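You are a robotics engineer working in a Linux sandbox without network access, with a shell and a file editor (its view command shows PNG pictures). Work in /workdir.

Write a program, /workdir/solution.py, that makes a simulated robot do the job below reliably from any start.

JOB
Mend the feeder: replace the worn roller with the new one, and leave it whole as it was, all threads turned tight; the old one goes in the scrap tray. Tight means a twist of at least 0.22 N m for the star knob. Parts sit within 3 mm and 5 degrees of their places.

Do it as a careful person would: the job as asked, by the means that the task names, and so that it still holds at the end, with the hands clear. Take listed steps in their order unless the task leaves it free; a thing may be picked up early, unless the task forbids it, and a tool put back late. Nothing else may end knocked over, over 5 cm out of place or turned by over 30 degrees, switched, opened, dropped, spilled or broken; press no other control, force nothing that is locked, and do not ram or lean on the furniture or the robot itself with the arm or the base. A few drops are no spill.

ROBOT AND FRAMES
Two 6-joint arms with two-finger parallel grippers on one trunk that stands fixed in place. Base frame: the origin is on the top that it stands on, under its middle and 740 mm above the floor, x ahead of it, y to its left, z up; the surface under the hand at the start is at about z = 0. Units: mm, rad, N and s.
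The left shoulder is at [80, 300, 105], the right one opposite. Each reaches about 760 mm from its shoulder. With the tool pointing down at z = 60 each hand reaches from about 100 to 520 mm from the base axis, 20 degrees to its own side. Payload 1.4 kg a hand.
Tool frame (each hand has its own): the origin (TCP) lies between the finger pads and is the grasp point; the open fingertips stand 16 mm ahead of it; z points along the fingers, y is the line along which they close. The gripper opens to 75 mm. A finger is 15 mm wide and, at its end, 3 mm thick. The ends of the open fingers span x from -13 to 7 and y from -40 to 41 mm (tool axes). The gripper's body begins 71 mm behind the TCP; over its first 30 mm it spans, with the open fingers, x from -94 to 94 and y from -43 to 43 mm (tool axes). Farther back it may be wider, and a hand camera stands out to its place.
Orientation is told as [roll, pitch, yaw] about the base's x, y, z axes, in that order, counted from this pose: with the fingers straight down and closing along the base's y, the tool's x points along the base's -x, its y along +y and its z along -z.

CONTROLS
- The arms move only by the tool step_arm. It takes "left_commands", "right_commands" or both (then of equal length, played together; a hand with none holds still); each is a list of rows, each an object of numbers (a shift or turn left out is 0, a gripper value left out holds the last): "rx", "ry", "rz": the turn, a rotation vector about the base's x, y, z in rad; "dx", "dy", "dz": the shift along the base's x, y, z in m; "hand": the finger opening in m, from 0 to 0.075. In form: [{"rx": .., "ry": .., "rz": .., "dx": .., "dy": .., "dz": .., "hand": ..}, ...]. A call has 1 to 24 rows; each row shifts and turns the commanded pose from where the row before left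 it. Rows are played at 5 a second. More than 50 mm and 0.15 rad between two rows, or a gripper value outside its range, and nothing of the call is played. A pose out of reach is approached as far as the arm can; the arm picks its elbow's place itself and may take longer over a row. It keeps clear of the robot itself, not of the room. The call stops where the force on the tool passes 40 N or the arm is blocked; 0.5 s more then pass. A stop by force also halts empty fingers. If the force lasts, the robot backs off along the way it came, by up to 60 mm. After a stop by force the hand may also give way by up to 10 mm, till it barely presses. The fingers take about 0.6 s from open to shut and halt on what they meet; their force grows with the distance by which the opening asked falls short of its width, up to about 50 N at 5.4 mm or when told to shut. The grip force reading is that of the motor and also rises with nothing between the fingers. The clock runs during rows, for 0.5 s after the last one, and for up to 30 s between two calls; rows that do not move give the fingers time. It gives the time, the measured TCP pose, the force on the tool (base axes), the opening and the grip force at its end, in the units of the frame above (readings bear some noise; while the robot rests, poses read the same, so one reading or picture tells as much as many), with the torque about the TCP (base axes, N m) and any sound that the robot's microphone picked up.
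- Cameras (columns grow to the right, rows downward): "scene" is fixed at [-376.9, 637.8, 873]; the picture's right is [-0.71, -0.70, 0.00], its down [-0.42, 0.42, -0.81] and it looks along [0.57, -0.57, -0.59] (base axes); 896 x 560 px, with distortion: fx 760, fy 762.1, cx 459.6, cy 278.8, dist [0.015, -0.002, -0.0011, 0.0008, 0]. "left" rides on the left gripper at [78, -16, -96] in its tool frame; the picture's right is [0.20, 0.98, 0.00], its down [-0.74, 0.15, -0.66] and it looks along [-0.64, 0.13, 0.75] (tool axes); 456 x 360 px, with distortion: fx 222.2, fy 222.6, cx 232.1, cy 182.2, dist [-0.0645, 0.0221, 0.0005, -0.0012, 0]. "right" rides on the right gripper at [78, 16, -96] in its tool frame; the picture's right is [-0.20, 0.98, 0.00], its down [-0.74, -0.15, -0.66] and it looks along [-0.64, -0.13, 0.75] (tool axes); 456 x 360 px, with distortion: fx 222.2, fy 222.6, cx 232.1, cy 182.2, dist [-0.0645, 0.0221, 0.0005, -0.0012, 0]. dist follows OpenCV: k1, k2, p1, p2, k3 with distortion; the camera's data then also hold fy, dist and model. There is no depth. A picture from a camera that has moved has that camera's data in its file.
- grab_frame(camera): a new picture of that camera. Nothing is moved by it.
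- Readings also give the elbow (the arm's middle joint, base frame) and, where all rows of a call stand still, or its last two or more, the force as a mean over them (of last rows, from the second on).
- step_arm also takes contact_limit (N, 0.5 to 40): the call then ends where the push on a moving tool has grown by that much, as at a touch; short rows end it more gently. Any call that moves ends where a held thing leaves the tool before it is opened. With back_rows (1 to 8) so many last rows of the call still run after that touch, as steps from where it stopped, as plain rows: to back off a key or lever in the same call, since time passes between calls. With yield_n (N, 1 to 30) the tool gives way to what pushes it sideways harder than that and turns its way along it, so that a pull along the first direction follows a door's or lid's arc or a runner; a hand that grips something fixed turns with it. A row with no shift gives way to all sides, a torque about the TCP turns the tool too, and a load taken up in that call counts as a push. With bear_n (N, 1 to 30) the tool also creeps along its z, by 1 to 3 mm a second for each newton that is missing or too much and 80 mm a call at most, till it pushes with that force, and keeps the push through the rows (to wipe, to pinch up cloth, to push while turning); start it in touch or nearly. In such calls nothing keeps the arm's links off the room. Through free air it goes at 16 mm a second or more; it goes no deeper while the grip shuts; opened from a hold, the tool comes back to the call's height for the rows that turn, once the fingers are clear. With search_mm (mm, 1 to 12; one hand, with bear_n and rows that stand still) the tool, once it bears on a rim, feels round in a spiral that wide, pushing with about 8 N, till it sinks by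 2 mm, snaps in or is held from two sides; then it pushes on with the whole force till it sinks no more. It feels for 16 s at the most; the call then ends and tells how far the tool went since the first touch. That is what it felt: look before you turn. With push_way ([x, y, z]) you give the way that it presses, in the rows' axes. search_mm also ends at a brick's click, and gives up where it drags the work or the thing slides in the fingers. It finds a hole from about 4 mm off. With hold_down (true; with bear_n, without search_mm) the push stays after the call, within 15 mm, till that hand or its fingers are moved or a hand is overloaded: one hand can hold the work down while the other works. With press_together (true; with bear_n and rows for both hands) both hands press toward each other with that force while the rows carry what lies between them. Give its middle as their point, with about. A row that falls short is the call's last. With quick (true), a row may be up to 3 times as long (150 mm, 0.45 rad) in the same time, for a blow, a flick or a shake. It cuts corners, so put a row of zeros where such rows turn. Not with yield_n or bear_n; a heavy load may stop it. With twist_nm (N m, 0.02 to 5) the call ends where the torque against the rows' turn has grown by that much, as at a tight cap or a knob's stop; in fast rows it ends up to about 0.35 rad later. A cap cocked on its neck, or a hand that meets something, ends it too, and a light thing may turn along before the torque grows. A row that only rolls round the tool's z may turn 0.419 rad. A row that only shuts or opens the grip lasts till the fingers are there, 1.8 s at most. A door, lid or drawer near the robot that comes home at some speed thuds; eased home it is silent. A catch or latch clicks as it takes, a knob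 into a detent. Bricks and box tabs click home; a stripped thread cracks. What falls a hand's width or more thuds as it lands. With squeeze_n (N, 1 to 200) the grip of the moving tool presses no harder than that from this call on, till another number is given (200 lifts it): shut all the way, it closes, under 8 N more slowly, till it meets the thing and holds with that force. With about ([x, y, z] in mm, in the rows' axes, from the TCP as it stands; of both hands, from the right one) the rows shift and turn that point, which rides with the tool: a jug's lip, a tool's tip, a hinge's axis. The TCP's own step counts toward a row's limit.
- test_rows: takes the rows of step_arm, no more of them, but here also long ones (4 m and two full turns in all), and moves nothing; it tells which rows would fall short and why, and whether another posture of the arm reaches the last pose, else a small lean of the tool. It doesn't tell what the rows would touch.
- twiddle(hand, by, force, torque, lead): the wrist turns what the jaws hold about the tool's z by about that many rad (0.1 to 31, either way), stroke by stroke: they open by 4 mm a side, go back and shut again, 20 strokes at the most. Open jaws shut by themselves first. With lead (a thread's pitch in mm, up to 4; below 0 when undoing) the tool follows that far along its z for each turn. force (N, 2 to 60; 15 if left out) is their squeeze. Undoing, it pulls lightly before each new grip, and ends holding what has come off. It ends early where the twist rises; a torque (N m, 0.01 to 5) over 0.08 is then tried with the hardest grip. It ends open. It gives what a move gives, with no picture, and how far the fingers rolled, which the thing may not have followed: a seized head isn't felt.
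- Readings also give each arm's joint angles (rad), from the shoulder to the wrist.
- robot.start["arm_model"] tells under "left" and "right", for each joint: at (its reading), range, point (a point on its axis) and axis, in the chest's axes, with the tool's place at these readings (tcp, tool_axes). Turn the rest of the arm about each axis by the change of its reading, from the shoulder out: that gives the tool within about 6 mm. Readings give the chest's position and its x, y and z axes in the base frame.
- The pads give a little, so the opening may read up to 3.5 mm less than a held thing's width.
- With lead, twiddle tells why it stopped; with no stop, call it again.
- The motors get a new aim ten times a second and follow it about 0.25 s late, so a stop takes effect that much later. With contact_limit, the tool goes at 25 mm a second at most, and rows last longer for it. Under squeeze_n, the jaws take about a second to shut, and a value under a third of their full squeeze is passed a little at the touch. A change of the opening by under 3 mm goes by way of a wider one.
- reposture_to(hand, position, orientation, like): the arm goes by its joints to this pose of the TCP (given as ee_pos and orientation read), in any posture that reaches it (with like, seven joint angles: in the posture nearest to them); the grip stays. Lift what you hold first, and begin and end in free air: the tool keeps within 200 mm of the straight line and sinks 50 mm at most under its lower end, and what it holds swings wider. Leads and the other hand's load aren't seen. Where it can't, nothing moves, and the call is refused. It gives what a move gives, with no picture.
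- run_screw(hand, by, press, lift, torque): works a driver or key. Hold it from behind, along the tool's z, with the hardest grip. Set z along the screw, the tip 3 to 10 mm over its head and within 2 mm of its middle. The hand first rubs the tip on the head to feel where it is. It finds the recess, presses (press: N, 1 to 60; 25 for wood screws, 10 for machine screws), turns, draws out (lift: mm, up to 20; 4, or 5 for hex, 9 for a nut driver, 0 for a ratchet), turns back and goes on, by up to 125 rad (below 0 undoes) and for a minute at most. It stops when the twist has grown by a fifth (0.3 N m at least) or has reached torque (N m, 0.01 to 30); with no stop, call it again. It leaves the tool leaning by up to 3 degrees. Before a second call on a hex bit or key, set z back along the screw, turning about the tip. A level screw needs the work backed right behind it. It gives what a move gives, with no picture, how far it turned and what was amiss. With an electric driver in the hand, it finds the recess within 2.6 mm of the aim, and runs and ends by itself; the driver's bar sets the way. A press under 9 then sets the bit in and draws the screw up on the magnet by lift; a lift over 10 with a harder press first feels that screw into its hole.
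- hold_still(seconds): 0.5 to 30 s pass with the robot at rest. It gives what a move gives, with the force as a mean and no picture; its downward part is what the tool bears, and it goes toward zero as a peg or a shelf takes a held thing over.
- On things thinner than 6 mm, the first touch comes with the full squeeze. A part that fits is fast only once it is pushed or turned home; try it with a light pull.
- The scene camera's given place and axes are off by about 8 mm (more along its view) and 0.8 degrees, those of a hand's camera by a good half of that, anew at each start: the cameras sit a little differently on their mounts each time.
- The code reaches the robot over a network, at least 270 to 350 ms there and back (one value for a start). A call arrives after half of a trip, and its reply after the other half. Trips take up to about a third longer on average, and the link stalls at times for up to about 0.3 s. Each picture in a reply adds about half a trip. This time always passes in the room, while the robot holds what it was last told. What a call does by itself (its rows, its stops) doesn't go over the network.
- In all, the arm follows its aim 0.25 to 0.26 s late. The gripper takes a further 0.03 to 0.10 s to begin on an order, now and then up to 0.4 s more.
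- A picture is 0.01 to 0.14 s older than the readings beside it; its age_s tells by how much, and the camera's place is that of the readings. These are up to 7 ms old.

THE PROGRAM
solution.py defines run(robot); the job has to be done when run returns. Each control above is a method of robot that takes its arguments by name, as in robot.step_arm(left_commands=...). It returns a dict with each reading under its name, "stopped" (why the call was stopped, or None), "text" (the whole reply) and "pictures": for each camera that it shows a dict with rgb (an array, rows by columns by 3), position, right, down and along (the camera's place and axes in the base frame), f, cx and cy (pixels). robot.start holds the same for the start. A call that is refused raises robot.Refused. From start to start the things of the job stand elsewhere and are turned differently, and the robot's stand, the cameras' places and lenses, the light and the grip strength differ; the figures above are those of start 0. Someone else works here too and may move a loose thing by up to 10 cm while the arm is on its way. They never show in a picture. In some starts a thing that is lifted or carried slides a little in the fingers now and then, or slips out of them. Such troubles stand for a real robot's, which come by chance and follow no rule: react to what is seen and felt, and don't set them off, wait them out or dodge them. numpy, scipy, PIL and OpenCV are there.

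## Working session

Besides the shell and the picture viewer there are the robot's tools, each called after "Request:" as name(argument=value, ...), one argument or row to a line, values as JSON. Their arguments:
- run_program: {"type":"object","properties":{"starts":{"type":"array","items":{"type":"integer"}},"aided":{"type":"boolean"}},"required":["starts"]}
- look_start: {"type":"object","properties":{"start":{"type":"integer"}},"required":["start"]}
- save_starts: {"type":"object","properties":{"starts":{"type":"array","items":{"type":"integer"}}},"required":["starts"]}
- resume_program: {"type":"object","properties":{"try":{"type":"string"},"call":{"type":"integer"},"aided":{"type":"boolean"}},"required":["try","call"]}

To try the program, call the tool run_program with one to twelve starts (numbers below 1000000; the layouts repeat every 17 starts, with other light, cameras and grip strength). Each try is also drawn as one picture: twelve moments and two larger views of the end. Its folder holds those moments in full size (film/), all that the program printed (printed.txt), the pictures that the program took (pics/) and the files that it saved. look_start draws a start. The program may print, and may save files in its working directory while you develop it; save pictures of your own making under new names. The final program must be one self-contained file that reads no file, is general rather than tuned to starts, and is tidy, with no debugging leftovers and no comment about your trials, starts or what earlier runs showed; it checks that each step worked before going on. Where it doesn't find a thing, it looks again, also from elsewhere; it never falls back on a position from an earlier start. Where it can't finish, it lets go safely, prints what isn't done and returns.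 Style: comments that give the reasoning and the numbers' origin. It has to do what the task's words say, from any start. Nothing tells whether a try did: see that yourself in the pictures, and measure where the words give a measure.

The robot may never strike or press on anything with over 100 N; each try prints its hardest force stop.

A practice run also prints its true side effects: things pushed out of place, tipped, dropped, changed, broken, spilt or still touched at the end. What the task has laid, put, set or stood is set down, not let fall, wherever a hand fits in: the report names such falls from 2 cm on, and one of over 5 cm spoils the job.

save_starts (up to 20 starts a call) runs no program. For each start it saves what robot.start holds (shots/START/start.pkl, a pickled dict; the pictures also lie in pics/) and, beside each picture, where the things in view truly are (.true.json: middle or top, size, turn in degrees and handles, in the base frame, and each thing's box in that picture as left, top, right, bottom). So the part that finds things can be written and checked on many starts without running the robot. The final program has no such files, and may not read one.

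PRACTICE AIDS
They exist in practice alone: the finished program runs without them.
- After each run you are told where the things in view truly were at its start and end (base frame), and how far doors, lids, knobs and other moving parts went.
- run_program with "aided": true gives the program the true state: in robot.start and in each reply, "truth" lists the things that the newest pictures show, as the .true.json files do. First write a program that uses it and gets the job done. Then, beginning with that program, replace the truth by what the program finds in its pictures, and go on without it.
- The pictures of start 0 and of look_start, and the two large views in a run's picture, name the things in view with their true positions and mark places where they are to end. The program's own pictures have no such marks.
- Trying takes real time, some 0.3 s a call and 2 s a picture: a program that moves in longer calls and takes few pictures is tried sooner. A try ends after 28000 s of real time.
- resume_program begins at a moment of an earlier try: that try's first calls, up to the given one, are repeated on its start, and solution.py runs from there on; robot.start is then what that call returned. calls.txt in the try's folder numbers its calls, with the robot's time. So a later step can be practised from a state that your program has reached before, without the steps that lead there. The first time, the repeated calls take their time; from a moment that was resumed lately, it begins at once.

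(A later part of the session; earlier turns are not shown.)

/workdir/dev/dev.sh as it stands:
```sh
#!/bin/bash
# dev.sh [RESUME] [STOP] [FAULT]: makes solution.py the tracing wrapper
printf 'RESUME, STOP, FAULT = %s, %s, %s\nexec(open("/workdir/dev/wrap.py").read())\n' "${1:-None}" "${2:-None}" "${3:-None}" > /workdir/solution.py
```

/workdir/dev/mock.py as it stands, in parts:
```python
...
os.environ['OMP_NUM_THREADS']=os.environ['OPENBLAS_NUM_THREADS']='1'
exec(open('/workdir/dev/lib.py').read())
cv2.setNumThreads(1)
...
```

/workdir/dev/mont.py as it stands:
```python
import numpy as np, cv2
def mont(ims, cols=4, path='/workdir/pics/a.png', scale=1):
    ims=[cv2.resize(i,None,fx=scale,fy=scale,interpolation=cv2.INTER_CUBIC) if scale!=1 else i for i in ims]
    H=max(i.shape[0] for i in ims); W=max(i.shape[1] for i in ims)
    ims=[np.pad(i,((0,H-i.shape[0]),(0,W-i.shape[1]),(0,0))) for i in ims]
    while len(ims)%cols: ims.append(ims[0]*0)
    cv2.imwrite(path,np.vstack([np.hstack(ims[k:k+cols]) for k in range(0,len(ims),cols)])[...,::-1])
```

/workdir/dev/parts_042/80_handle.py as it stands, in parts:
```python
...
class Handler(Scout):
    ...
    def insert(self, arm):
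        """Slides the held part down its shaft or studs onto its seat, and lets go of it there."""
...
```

View /workdir/runs/043_start210/film.png

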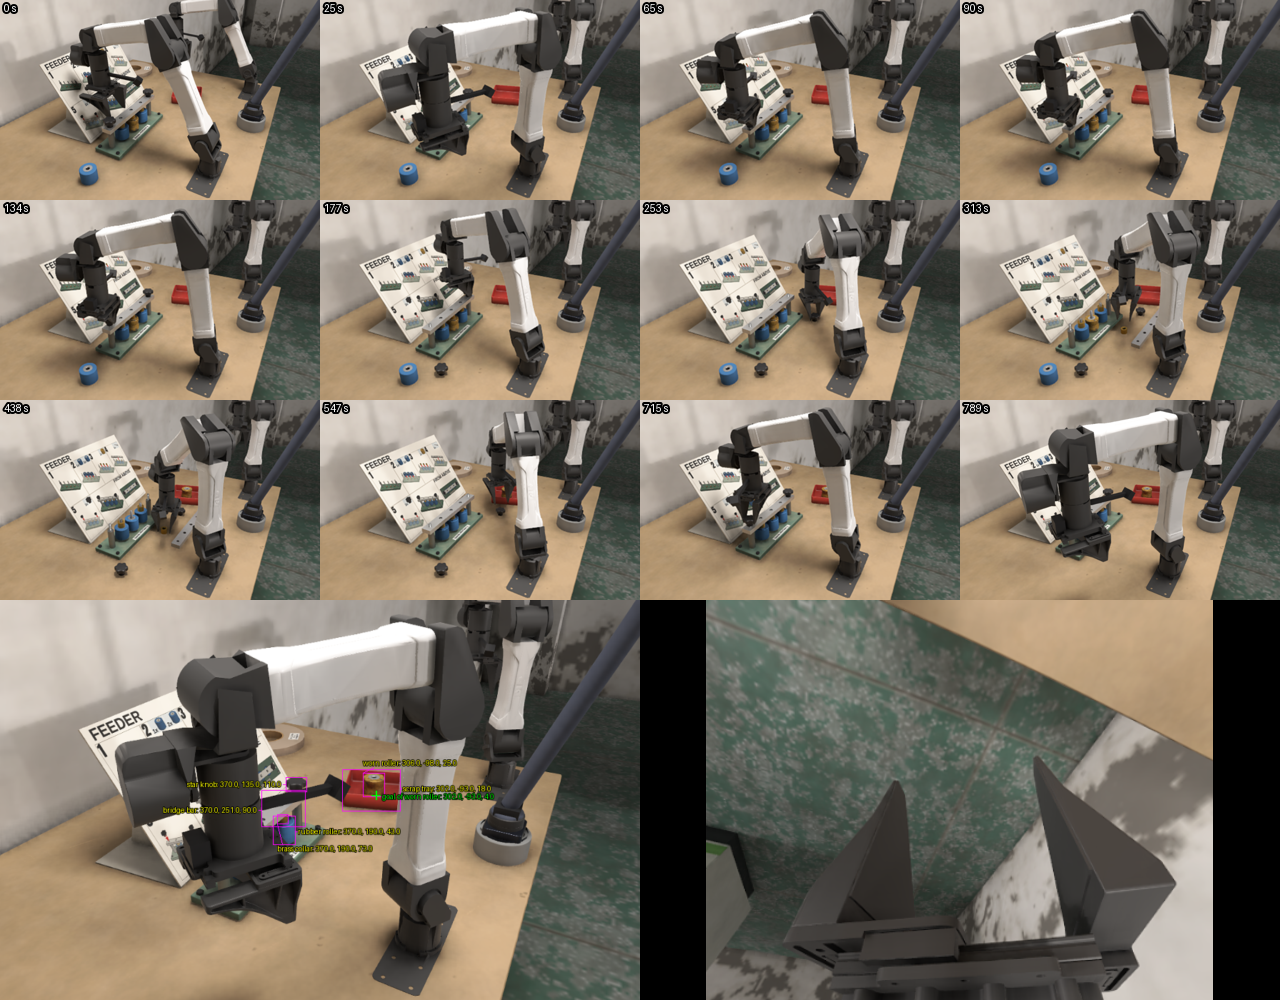

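View /workdir/runs/043_start207/film.png

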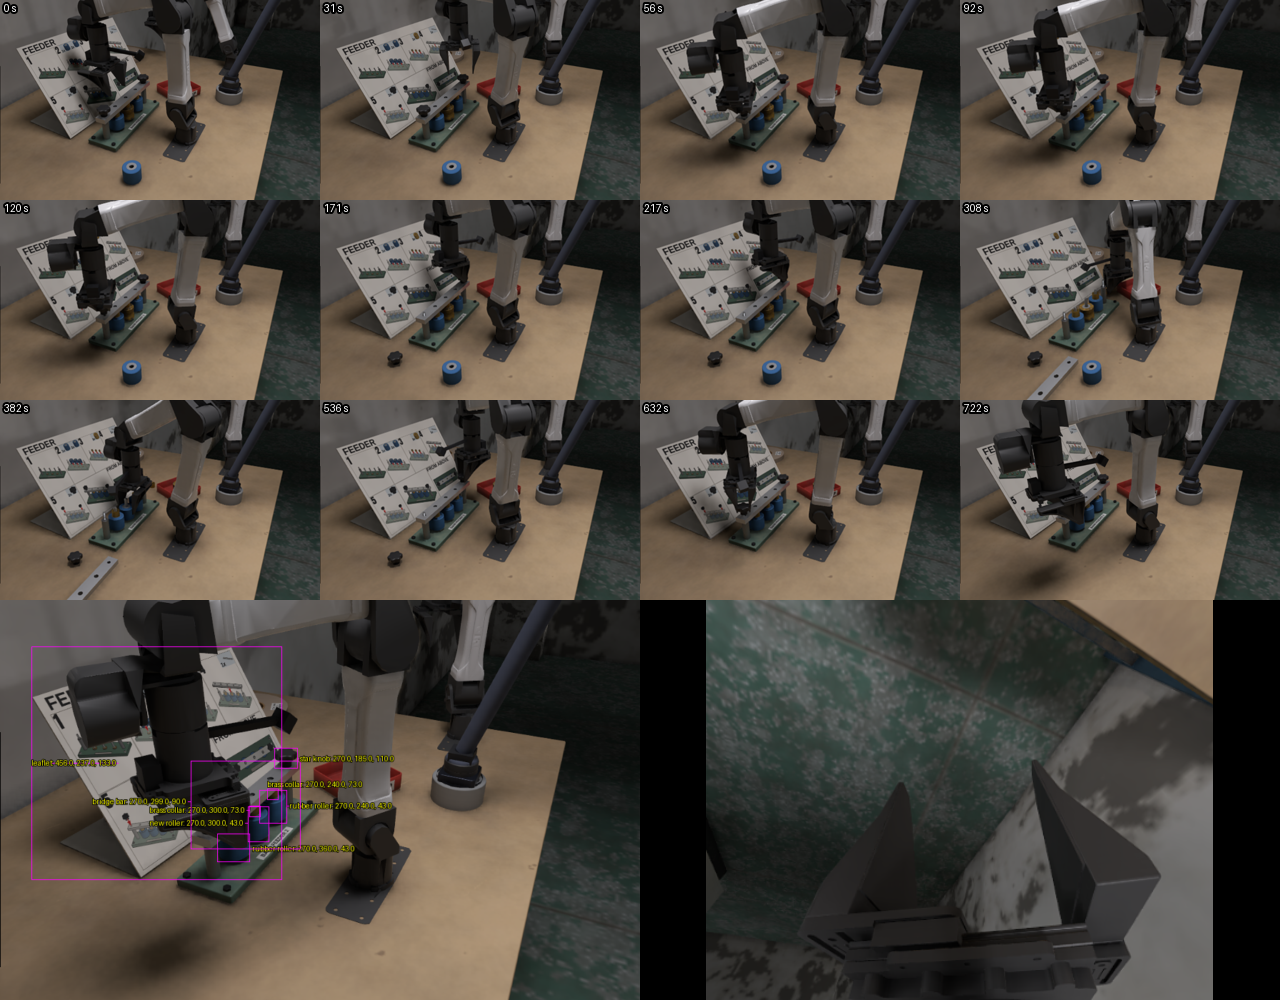

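```bash
cd /workdir; sed -n 180,260p runs/043_start210/calls.txt | awk '{printf "%s:%s:%s  ", $1,$2,substr($4,1,4)} END {print ""}'; ls runs/043_start210/pics | grep png | tr '\n' ' '; echo; ls runs/043_start207/pics | grep png | tr '\n' ' '; cat runs/043_start210/pics/$(ls runs/043_start210/pics | grep json | sed -n 50p)
```

```text
180:429.2:grab  181:432.7:step  182:433.0:grab  183:434.4:step  184:435.5:step  185:436.5:step  186:437.5:step  187:438.8:step  188:440.6:step  189:440.9:grab  190:445.0:step  191:445.3:grab  192:446.7:step  193:447.8:step  194:448.8:step  195:449.9:step  196:450.2:grab  197:451.9:step  198:454.0:step  199:455.2:step  200:456.5:step  201:457.0:test  202:461.5:step  203:461.9:grab  204:465.8:step  205:466.1:grab  206:467.9:step  207:469.1:step  208:471.0:step  209:471.3:grab  210:475.9:step  211:476.2:grab  212:479.6:step  213:480.7:step  214:481.8:step  215:482.8:step  216:483.1:grab  217:484.5:step  218:485.6:step  219:486.8:step  220:487.7:test  221:491.3:step  222:491.6:grab  223:495.1:step  224:496.5:step  225:497.8:step  226:499.0:step  227:500.9:step  228:501.2:grab  229:502.5:test  230:504.0:step  231:504.3:grab  232:508.2:step  233:508.5:grab  234:510.3:step  235:512.0:step  236:513.8:step  237:514.1:grab  238:518.2:step  239:518.5:grab  240:519.9:step  241:521.0:step  242:521.3:grab  243:523.3:step  244:525.2:step  245:526.4:step  246:527.6:step  247:531.1:step  248:531.5:grab  249:535.4:step  250:535.7:grab  251:539.9:step  252:540.2:grab  253:547.4:step  254:547.7:grab  255:550.8:step  256:551.1:grab  257:552.6:step  258:553.6:step  259:554.7:step  260:556.6:step  
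000_left.png 000_right.png 000_scene.png 007_scene.png 010_left.png 012_left.png 015_left.png 017_left.png 020_left.png 021_scene.png 024_left.png 026_left.png 058_left.png 060_left.png 067_left.png 070_left.png 072_left.png 099_left.png 101_left.png 108_left.png 111_left.png 113_left.png 118_left.png 121_left.png 128_left.png 130_left.png 132_left.png 139_left.png 141_left.png 148_left.png 150_left.png 152_left.png 157_left.png 160_left.png 166_left.png 170_left.png 172_left.png 176_left.png 182_left.png 184_left.png 186_left.png 188_left.png 190_left.png 195_left.png 197_left.png 202_left.png 206_left.png 213_left.png 217_left.png 219_left.png 227_left.png 229_left.png 234_left.png 242_left.png 244_left.png 248_left.png 250_left.png 255_left.png 262_left.png 268_left.png 271_left.png 273_left.png 278_left.png 280_left.png 283_left.png 289_left.png 291_left.png 293_left.png 296_left.png 298_left.png 304_left.png 306_left.png 310_left.png 337_left.png 339_left.png 341_left.png 347_left.png 349_left.png 351_left.png 377_left.png 
000_left.png 000_right.png 000_scene.png 006_scene.png 008_left.png 011_left.png 013_left.png 016_left.png 019_left.png 020_scene.png 023_left.png 025_left.png 034_left.png 059_left.png 062_left.png 067_left.png 074_left.png 077_left.png 079_left.png 106_left.png 109_left.png 116_left.png 120_left.png 122_left.png 126_left.png 129_left.png 135_left.png 139_left.png 141_left.png 145_left.png 147_left.png 154_left.png 158_left.png 161_left.png 164_left.png 167_left.png 174_left.png 178_left.png 180_left.png 185_left.png 188_left.png 193_left.png 201_left.png 203_left.png 205_left.png 208_left.png 211_left.png 215_left.png 218_left.png 221_left.png 228_left.png 230_left.png 236_left.png 238_left.png 243_left.png 247_left.png 255_left.png 257_left.png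 262_left.png 264_left.png 268_left.png 273_left.png 276_left.png 306_left.png 308_left.png 310_left.png 314_left.png 316_left.png 319_left.png 347_left.png {"position": [234.7, 262.6, 110.5], "right": [0.8994, 0.437, 0.0118], "down": [0.3182, -0.6732, 0.6676], "along": [0.2996, -0.5966, -0.7445], "f": 222.2, "cx": 232.1, "cy": 182.2, "fy": 222.6, "dist": [-0.0645, 0.0221, 0.0005, -0.0012, 0], "model": "radial", "age_s": 0.047}
```

```bash
cd /workdir; cat > /tmp/v.py <<'EOF'
import sys,cv2,glob
sys.path.insert(0,'/workdir/dev')
from mont import mont
run=sys.argv[1]; ims=[]
for n in sys.argv[3:]:
    f=sorted(glob.glob(f'/workdir/runs/{run}/pics/{int(n):03d}_*.png'))[0]
    im=cv2.imread(f)[...,::-1].copy()
    if im.shape[1]>500: im=cv2.resize(im,(456,285))
    cv2.putText(im,n,(5,20),0,0.6,(255,255,0),2); ims.append(im)
mont(ims,4,path=sys.argv[2])
EOF
python3 /tmp/v.py 043_start210 pics/a.png 217 219 227 229 234 242 244 248 250 255 262 268 271 273 278 280; python3 /tmp/v.py 043_start207 pics/b.png 59 62 67 74 161 164 167 174
```

```text
(no output)
```

View /workdir/pics/a.png

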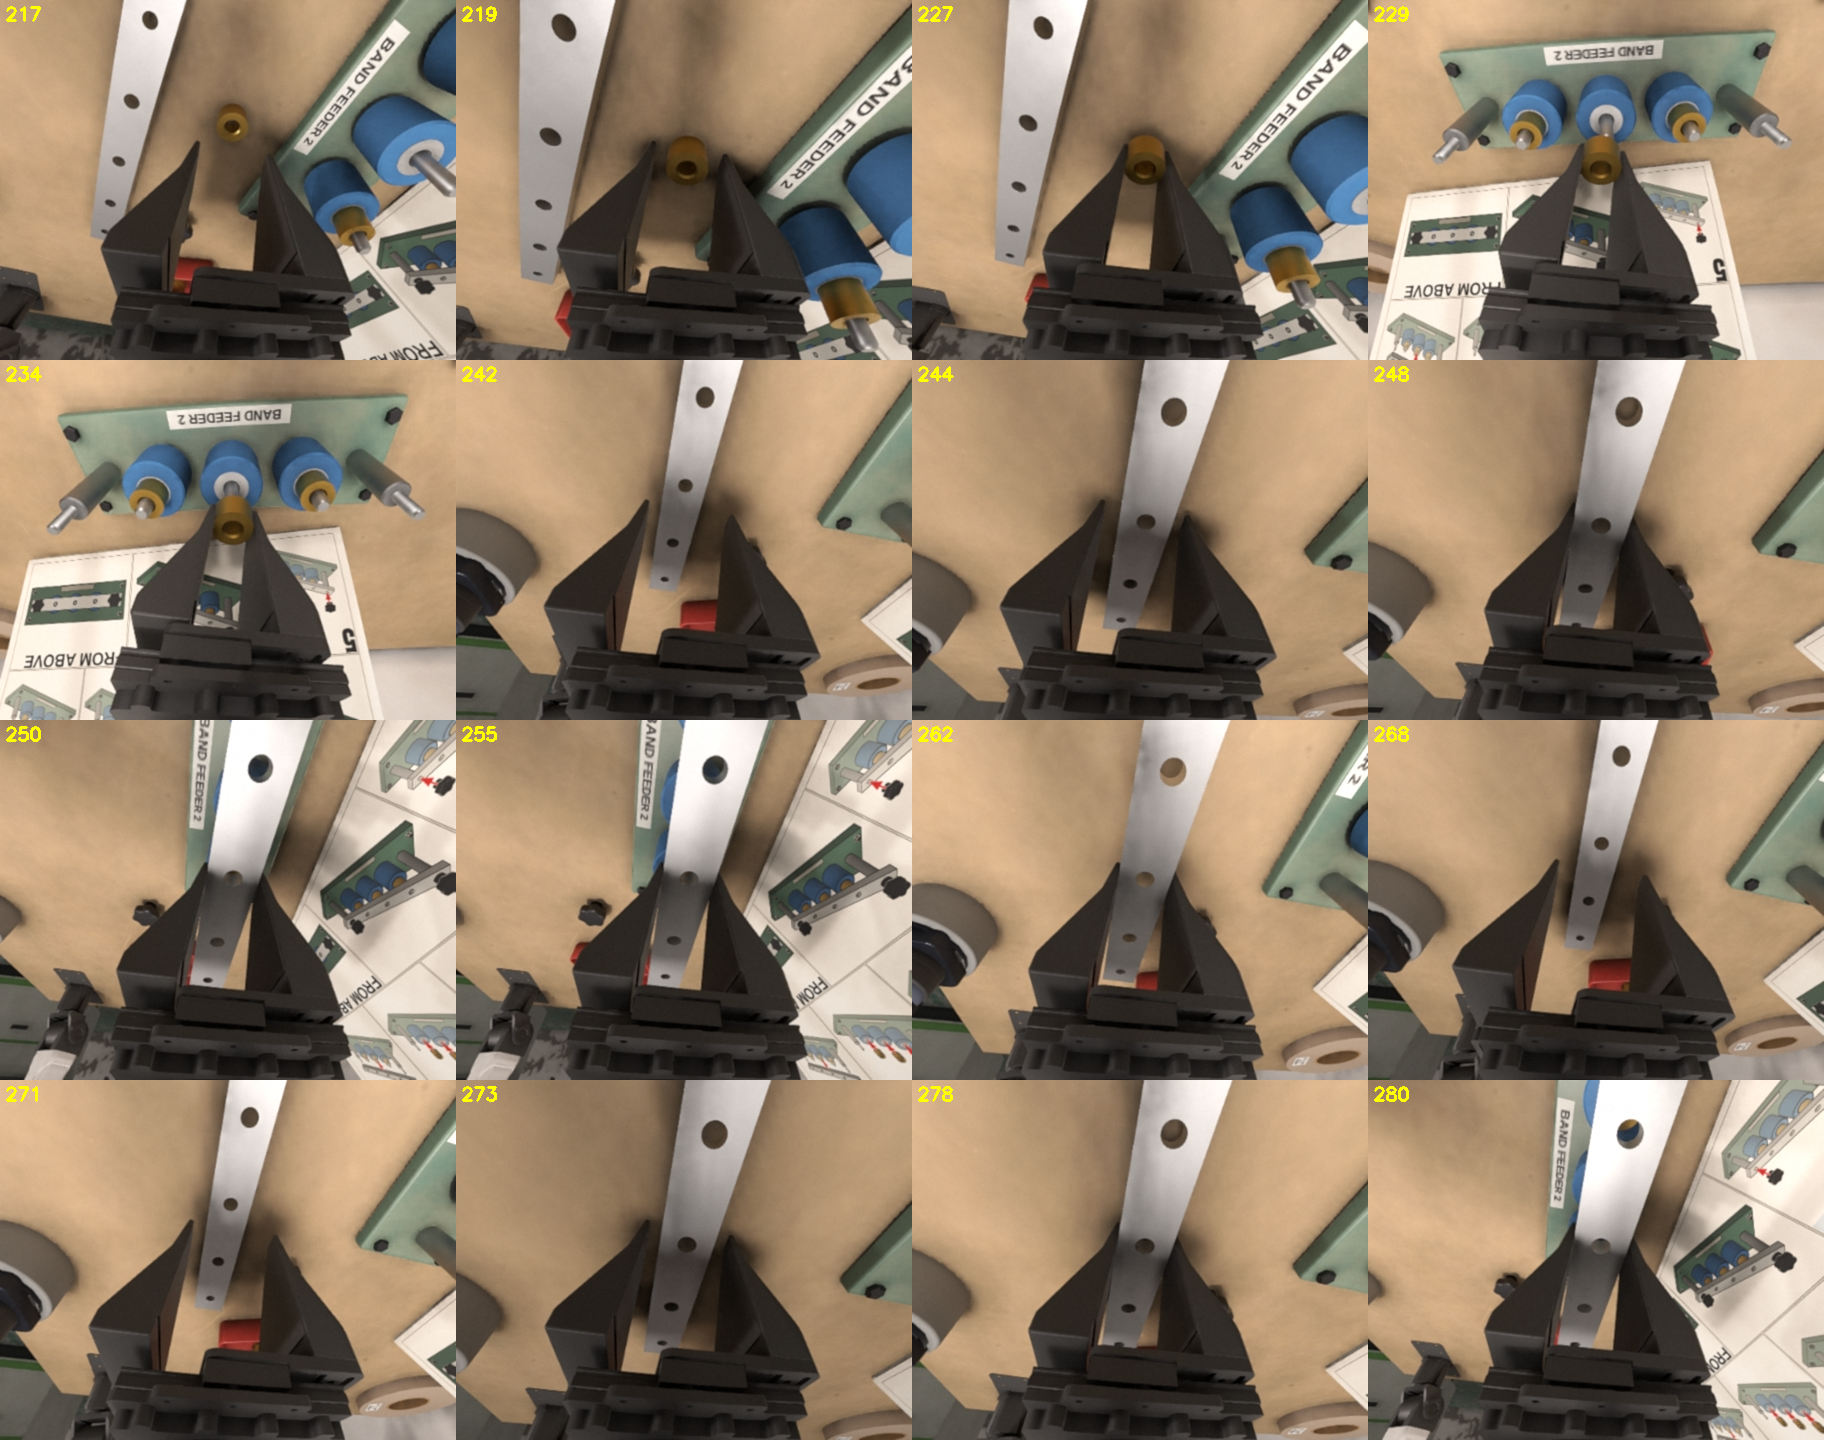

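View /workdir/pics/b.png

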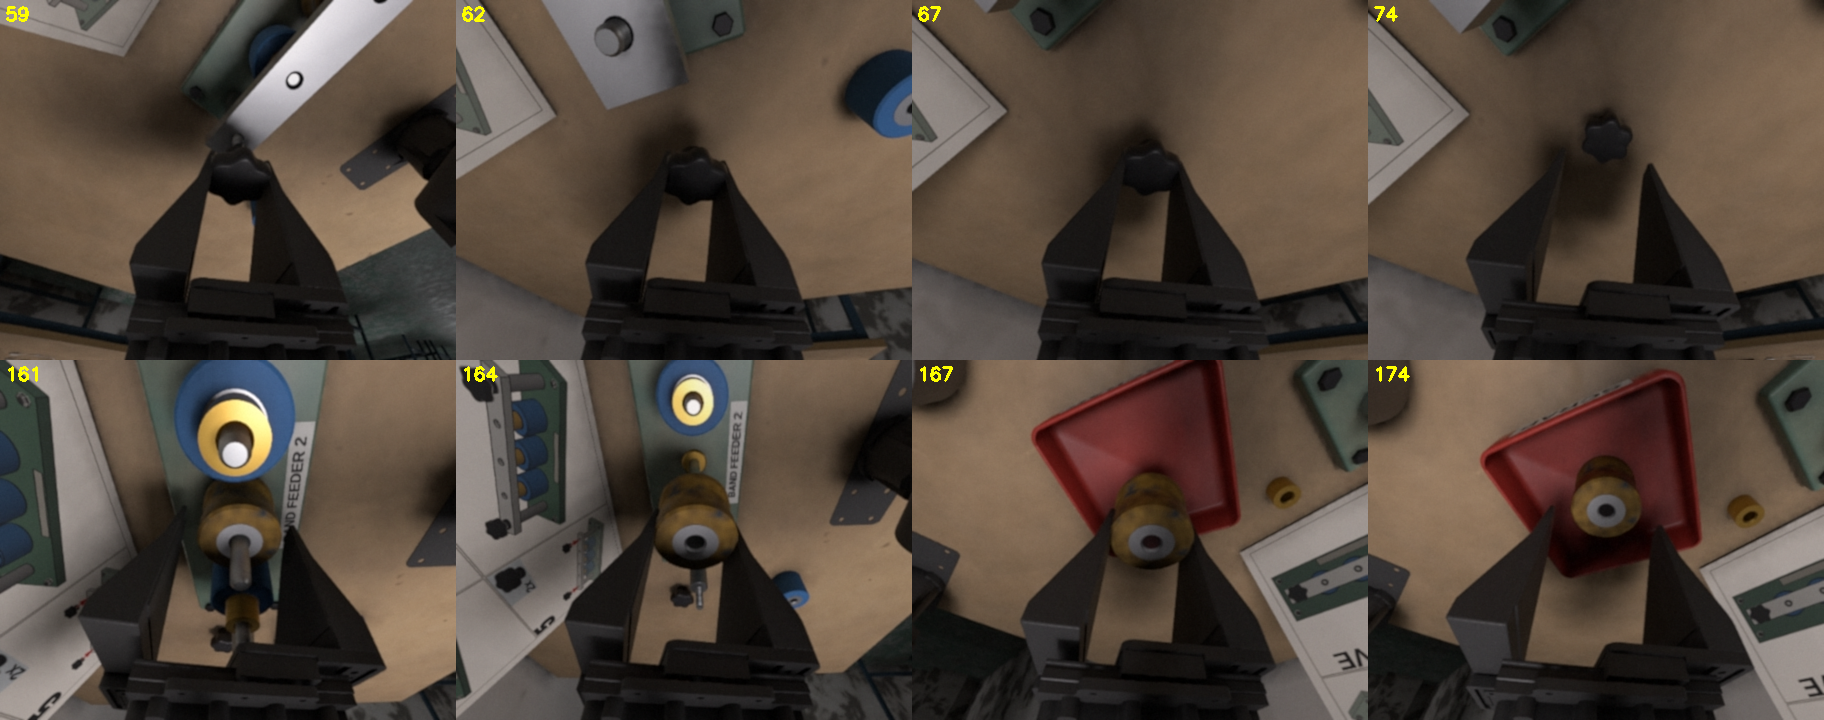

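```bash
cd /workdir; bash dev/dev.sh; cat dev/wrap.py | head -120
```

```text
# development wrapper: runs the parts with tracing and logs.  solution.py:  RESUME=None; exec(open('/workdir/dev/wrap.py').read())
import sys,types,glob,time,pickle,builtins,traceback,os
S=types.ModuleType('sol'); sys.modules['sol']=S; G=S.__dict__
for _f in sorted(glob.glob('/workdir/dev/parts/*.py')): exec(compile(open(_f).read(),_f,'exec'),G)
G['time']=time; exec(open('/workdir/dev/spy.py').read(),G)
np=S.np; np.set_printoptions(precision=2,suppress=True,linewidth=200)
KINDS={n:v for n,v in G.items() if isinstance(v,S.Kind)}
SHARED={**KINDS,**{n+'.solids':k.solids for n,k in KINDS.items()},'FRAME':S.FRAME}
class Rec:
    def __init__(s,robot): s.r=robot; s.Refused=robot.Refused; s.start=robot.start; s.n=0; s.t=robot.start.get('t',0); s.log=open('log.pkl','wb'); s.truth=robot.start.get('truth'); s.fault=None
    def put(s,**e): pickle.dump(dict(e,n=s.n,t=s.t),s.log); s.log.flush()
    def __getattr__(s,name):
        def f(**k):
            if name=='step_arm' and s.fault: 
                r=s.fault(k)
                if r: return r
            r=getattr(s.r,name)(**k); s.n+=1; s.t=r.get('t',s.t); s.truth=r.get('truth',s.truth)
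            s.put(what='call',name=name,args=k,reply={a:b for a,b in r.items() if a!='pictures' or name=='grab_frame'})
            if r.get('stopped'): G['print']('   STOP',r['stopped'])
            snd=[l for l in r.get('text','').split('\n') if 'sound' in l.lower() or 'heard' in l.lower()]
            if snd: G['print']('   SOUND',snd)
            return r
        return f
def kname(k): return next(n for n,v in KINDS.items() if v is k)
def run(robot):
    rec=Rec(robot); out=open('trace.txt','w')
    def pr(*a):
        line=f'{rec.t:.0f} #{rec.n} '+' '.join(map(str,a)); out.write(line+'\n'); out.flush()
        if not str(a[0]).startswith(' '): builtins.print(line)
    G['print']=pr; SHARED['robot']=rec
    rec.put(what='start',start=robot.start)
    _look=S.Scout.look
    def look(self,arm,rough=False):
        before=arm.true(); v=_look(self,arm,rough); sh,tu=S.gap(before,arm.true())
        rec.put(what='look',side=arm.side,T=v.T,fixed=v.fixed,tool=arm.true(),mount=arm.mount,width=arm.width(),errors=arm.errors,frame=self.bench.frame.T,held=arm.held and arm.held.name,in_hand=arm.in_hand,
                parts=[(p.name,kname(p.kind),p.state,p.T) for p in self.bench.parts])
        pr('     look',arm.side,'fixed' if v.fixed else 'NOT FIXED','%.2f/%d'%G.get('last_fit',(0,0)),'moved',sh.round(1),np.degrees(tu).round(1),
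           *(['held %.2f'%G.get('held_fit',-1),S.twist_of(arm.in_hand@S.inv(arm.taken_as),S.GRIP_POINT)*[1,1,1,57,57,57]] if arm.held else []))
        return v
    S.Scout.look=look
    _align=S.align
    def align(*a,**k):
        f=_align(*a,**k)
        if k.get('camera'): G['last_fit']=(f.share,f.count)
        if a[1] and a[1][0].name=='held' and len(a[5])==5: G['held_fit']=f.share
        return f
    G['align']=align
    ids={id(v):n for n,v in SHARED.items()}
    class Pk(pickle.Pickler):
        def persistent_id(s,o): return ids.get(id(o))
    class Un(pickle.Unpickler):
        def persistent_load(s,n): return SHARED[n]
    _see=S.Job.see_through; NOW={}
    if FAULT:
        rng=np.random.default_rng(int(abs(robot.start['left_ee_pos'][0]*1000+robot.start['right_ee_pos'][1]*77))+FAULT.get('seed',0))
        todo=FAULT.get('at') or {int(k):(rng.uniform(12,60) if rng.random()<FAULT.get('low',0.6) else rng.uniform(60,220)) for k in rng.choice(FAULT.get('of',range(10)),FAULT.get('drops',0),replace=False)}
        pr('  FAULTS',todo)
        def fault(k):
            job=NOW.get('job'); arm=job and job.holder()
            if not arm or NOW['k'] not in todo or arm.side+'_commands' not in k: return None
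            rows=k[arm.side+'_commands']
            for j,row in enumerate(rows):
                todo[NOW['k']]-=1000*np.linalg.norm([row['dx'],row['dy'],row['dz']])
                if todo[NOW['k']]<0:
                    del todo[NOW['k']]; w=arm.width(); rec.fault=None
                    r=rec.step_arm(**{**k,arm.side+'_commands':rows[:j+1]})
                    rec.step_arm(**{arm.side+'_commands':[{'hand':min(w+14,75)/1000}]})
                    pr('INJECTED drop of',arm.held.name,'at',r[arm.side+'_ee_pos'])
                    rec.step_arm(**{arm.side+'_commands':[{}]*2})
                    r=rec.step_arm(**{arm.side+'_commands':[{'hand':0.0}]}); rec.fault=fault
                    return dict(r,stopped='the held thing left the tool')
        rec.fault=fault
        if FAULT.get('jam'):
            _push=S.Handler.push_to; left=[1]
            def push(self,arm,T,z,beyond):
                if arm.held.kind is S.ROLLER and z<30 and left:
                    left.pop(); turn=(arm.chain.rates(arm.joints())@np.array([0,0,0,-1,-1,0])*FAULT['jam'])[3:]
                    T=S.twist_pose(np.r_[0,0,0,turn],T[:3,3]+40*S.UP)@T; pr('INJECTED tilt',np.degrees(turn))
                return _push(self,arm,T,z,beyond)
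            S.Handler.push_to=push
    def see(self,step,*parts):
        if step.__name__ in('take_off','scrap','put_on'):
            if id(self.first_views) not in ids: pickle.dump(self.first_views,open('first.pkl','wb')); ids[id(self.first_views)]='first'
            k=[s[1:] for s in _steps(self)].index((step,*parts)); NOW.update(job=self,k=k); Pk(open(f'state_{rec.n}.pkl','wb')).dump((k,self.__dict__)); pr('  STATE',k,'call',rec.n)
        return _see(self,step,*parts)
    _steps=S.Job.steps; S.Job.see_through=see
    if RESUME:
        SHARED['first']=pickle.load(open(os.path.dirname(RESUME)+'/first.pkl','rb'))
        k,d=Un(open(RESUME,'rb')).load()
        if 'left_ee_pos' in robot.start and robot.start['t']>d['link'].reading['t']+2:
            d['link'].reading=robot.start
            for a in d['arms']: a.aim=a.read(); a.command=a.read()
        for n,v in S.Bench([a.foot for a in d['arms']]).__dict__.items(): d['bench'].__dict__.setdefault(n,v)
        if FAULT and FAULT.get('lost'):
            nm,at,yaw=FAULT['lost']; p=next(p for p in d['bench'].parts if p.name==nm); p.state,p.fallen,p.T='lost',True,S.upright(at,yaw)
        S.Job.__init__=lambda self,robot: self.__dict__.update(d); S.Job.survey=lambda self:None; S.Job.steps=lambda self:_steps(self)[k:STOP]
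    t=time.time()
    try: S.run(rec)
    except Exception: pr(traceback.format_exc())
    pr('END real %.0f cpu %.0f'%(time.time()-t,time.process_time()))
```

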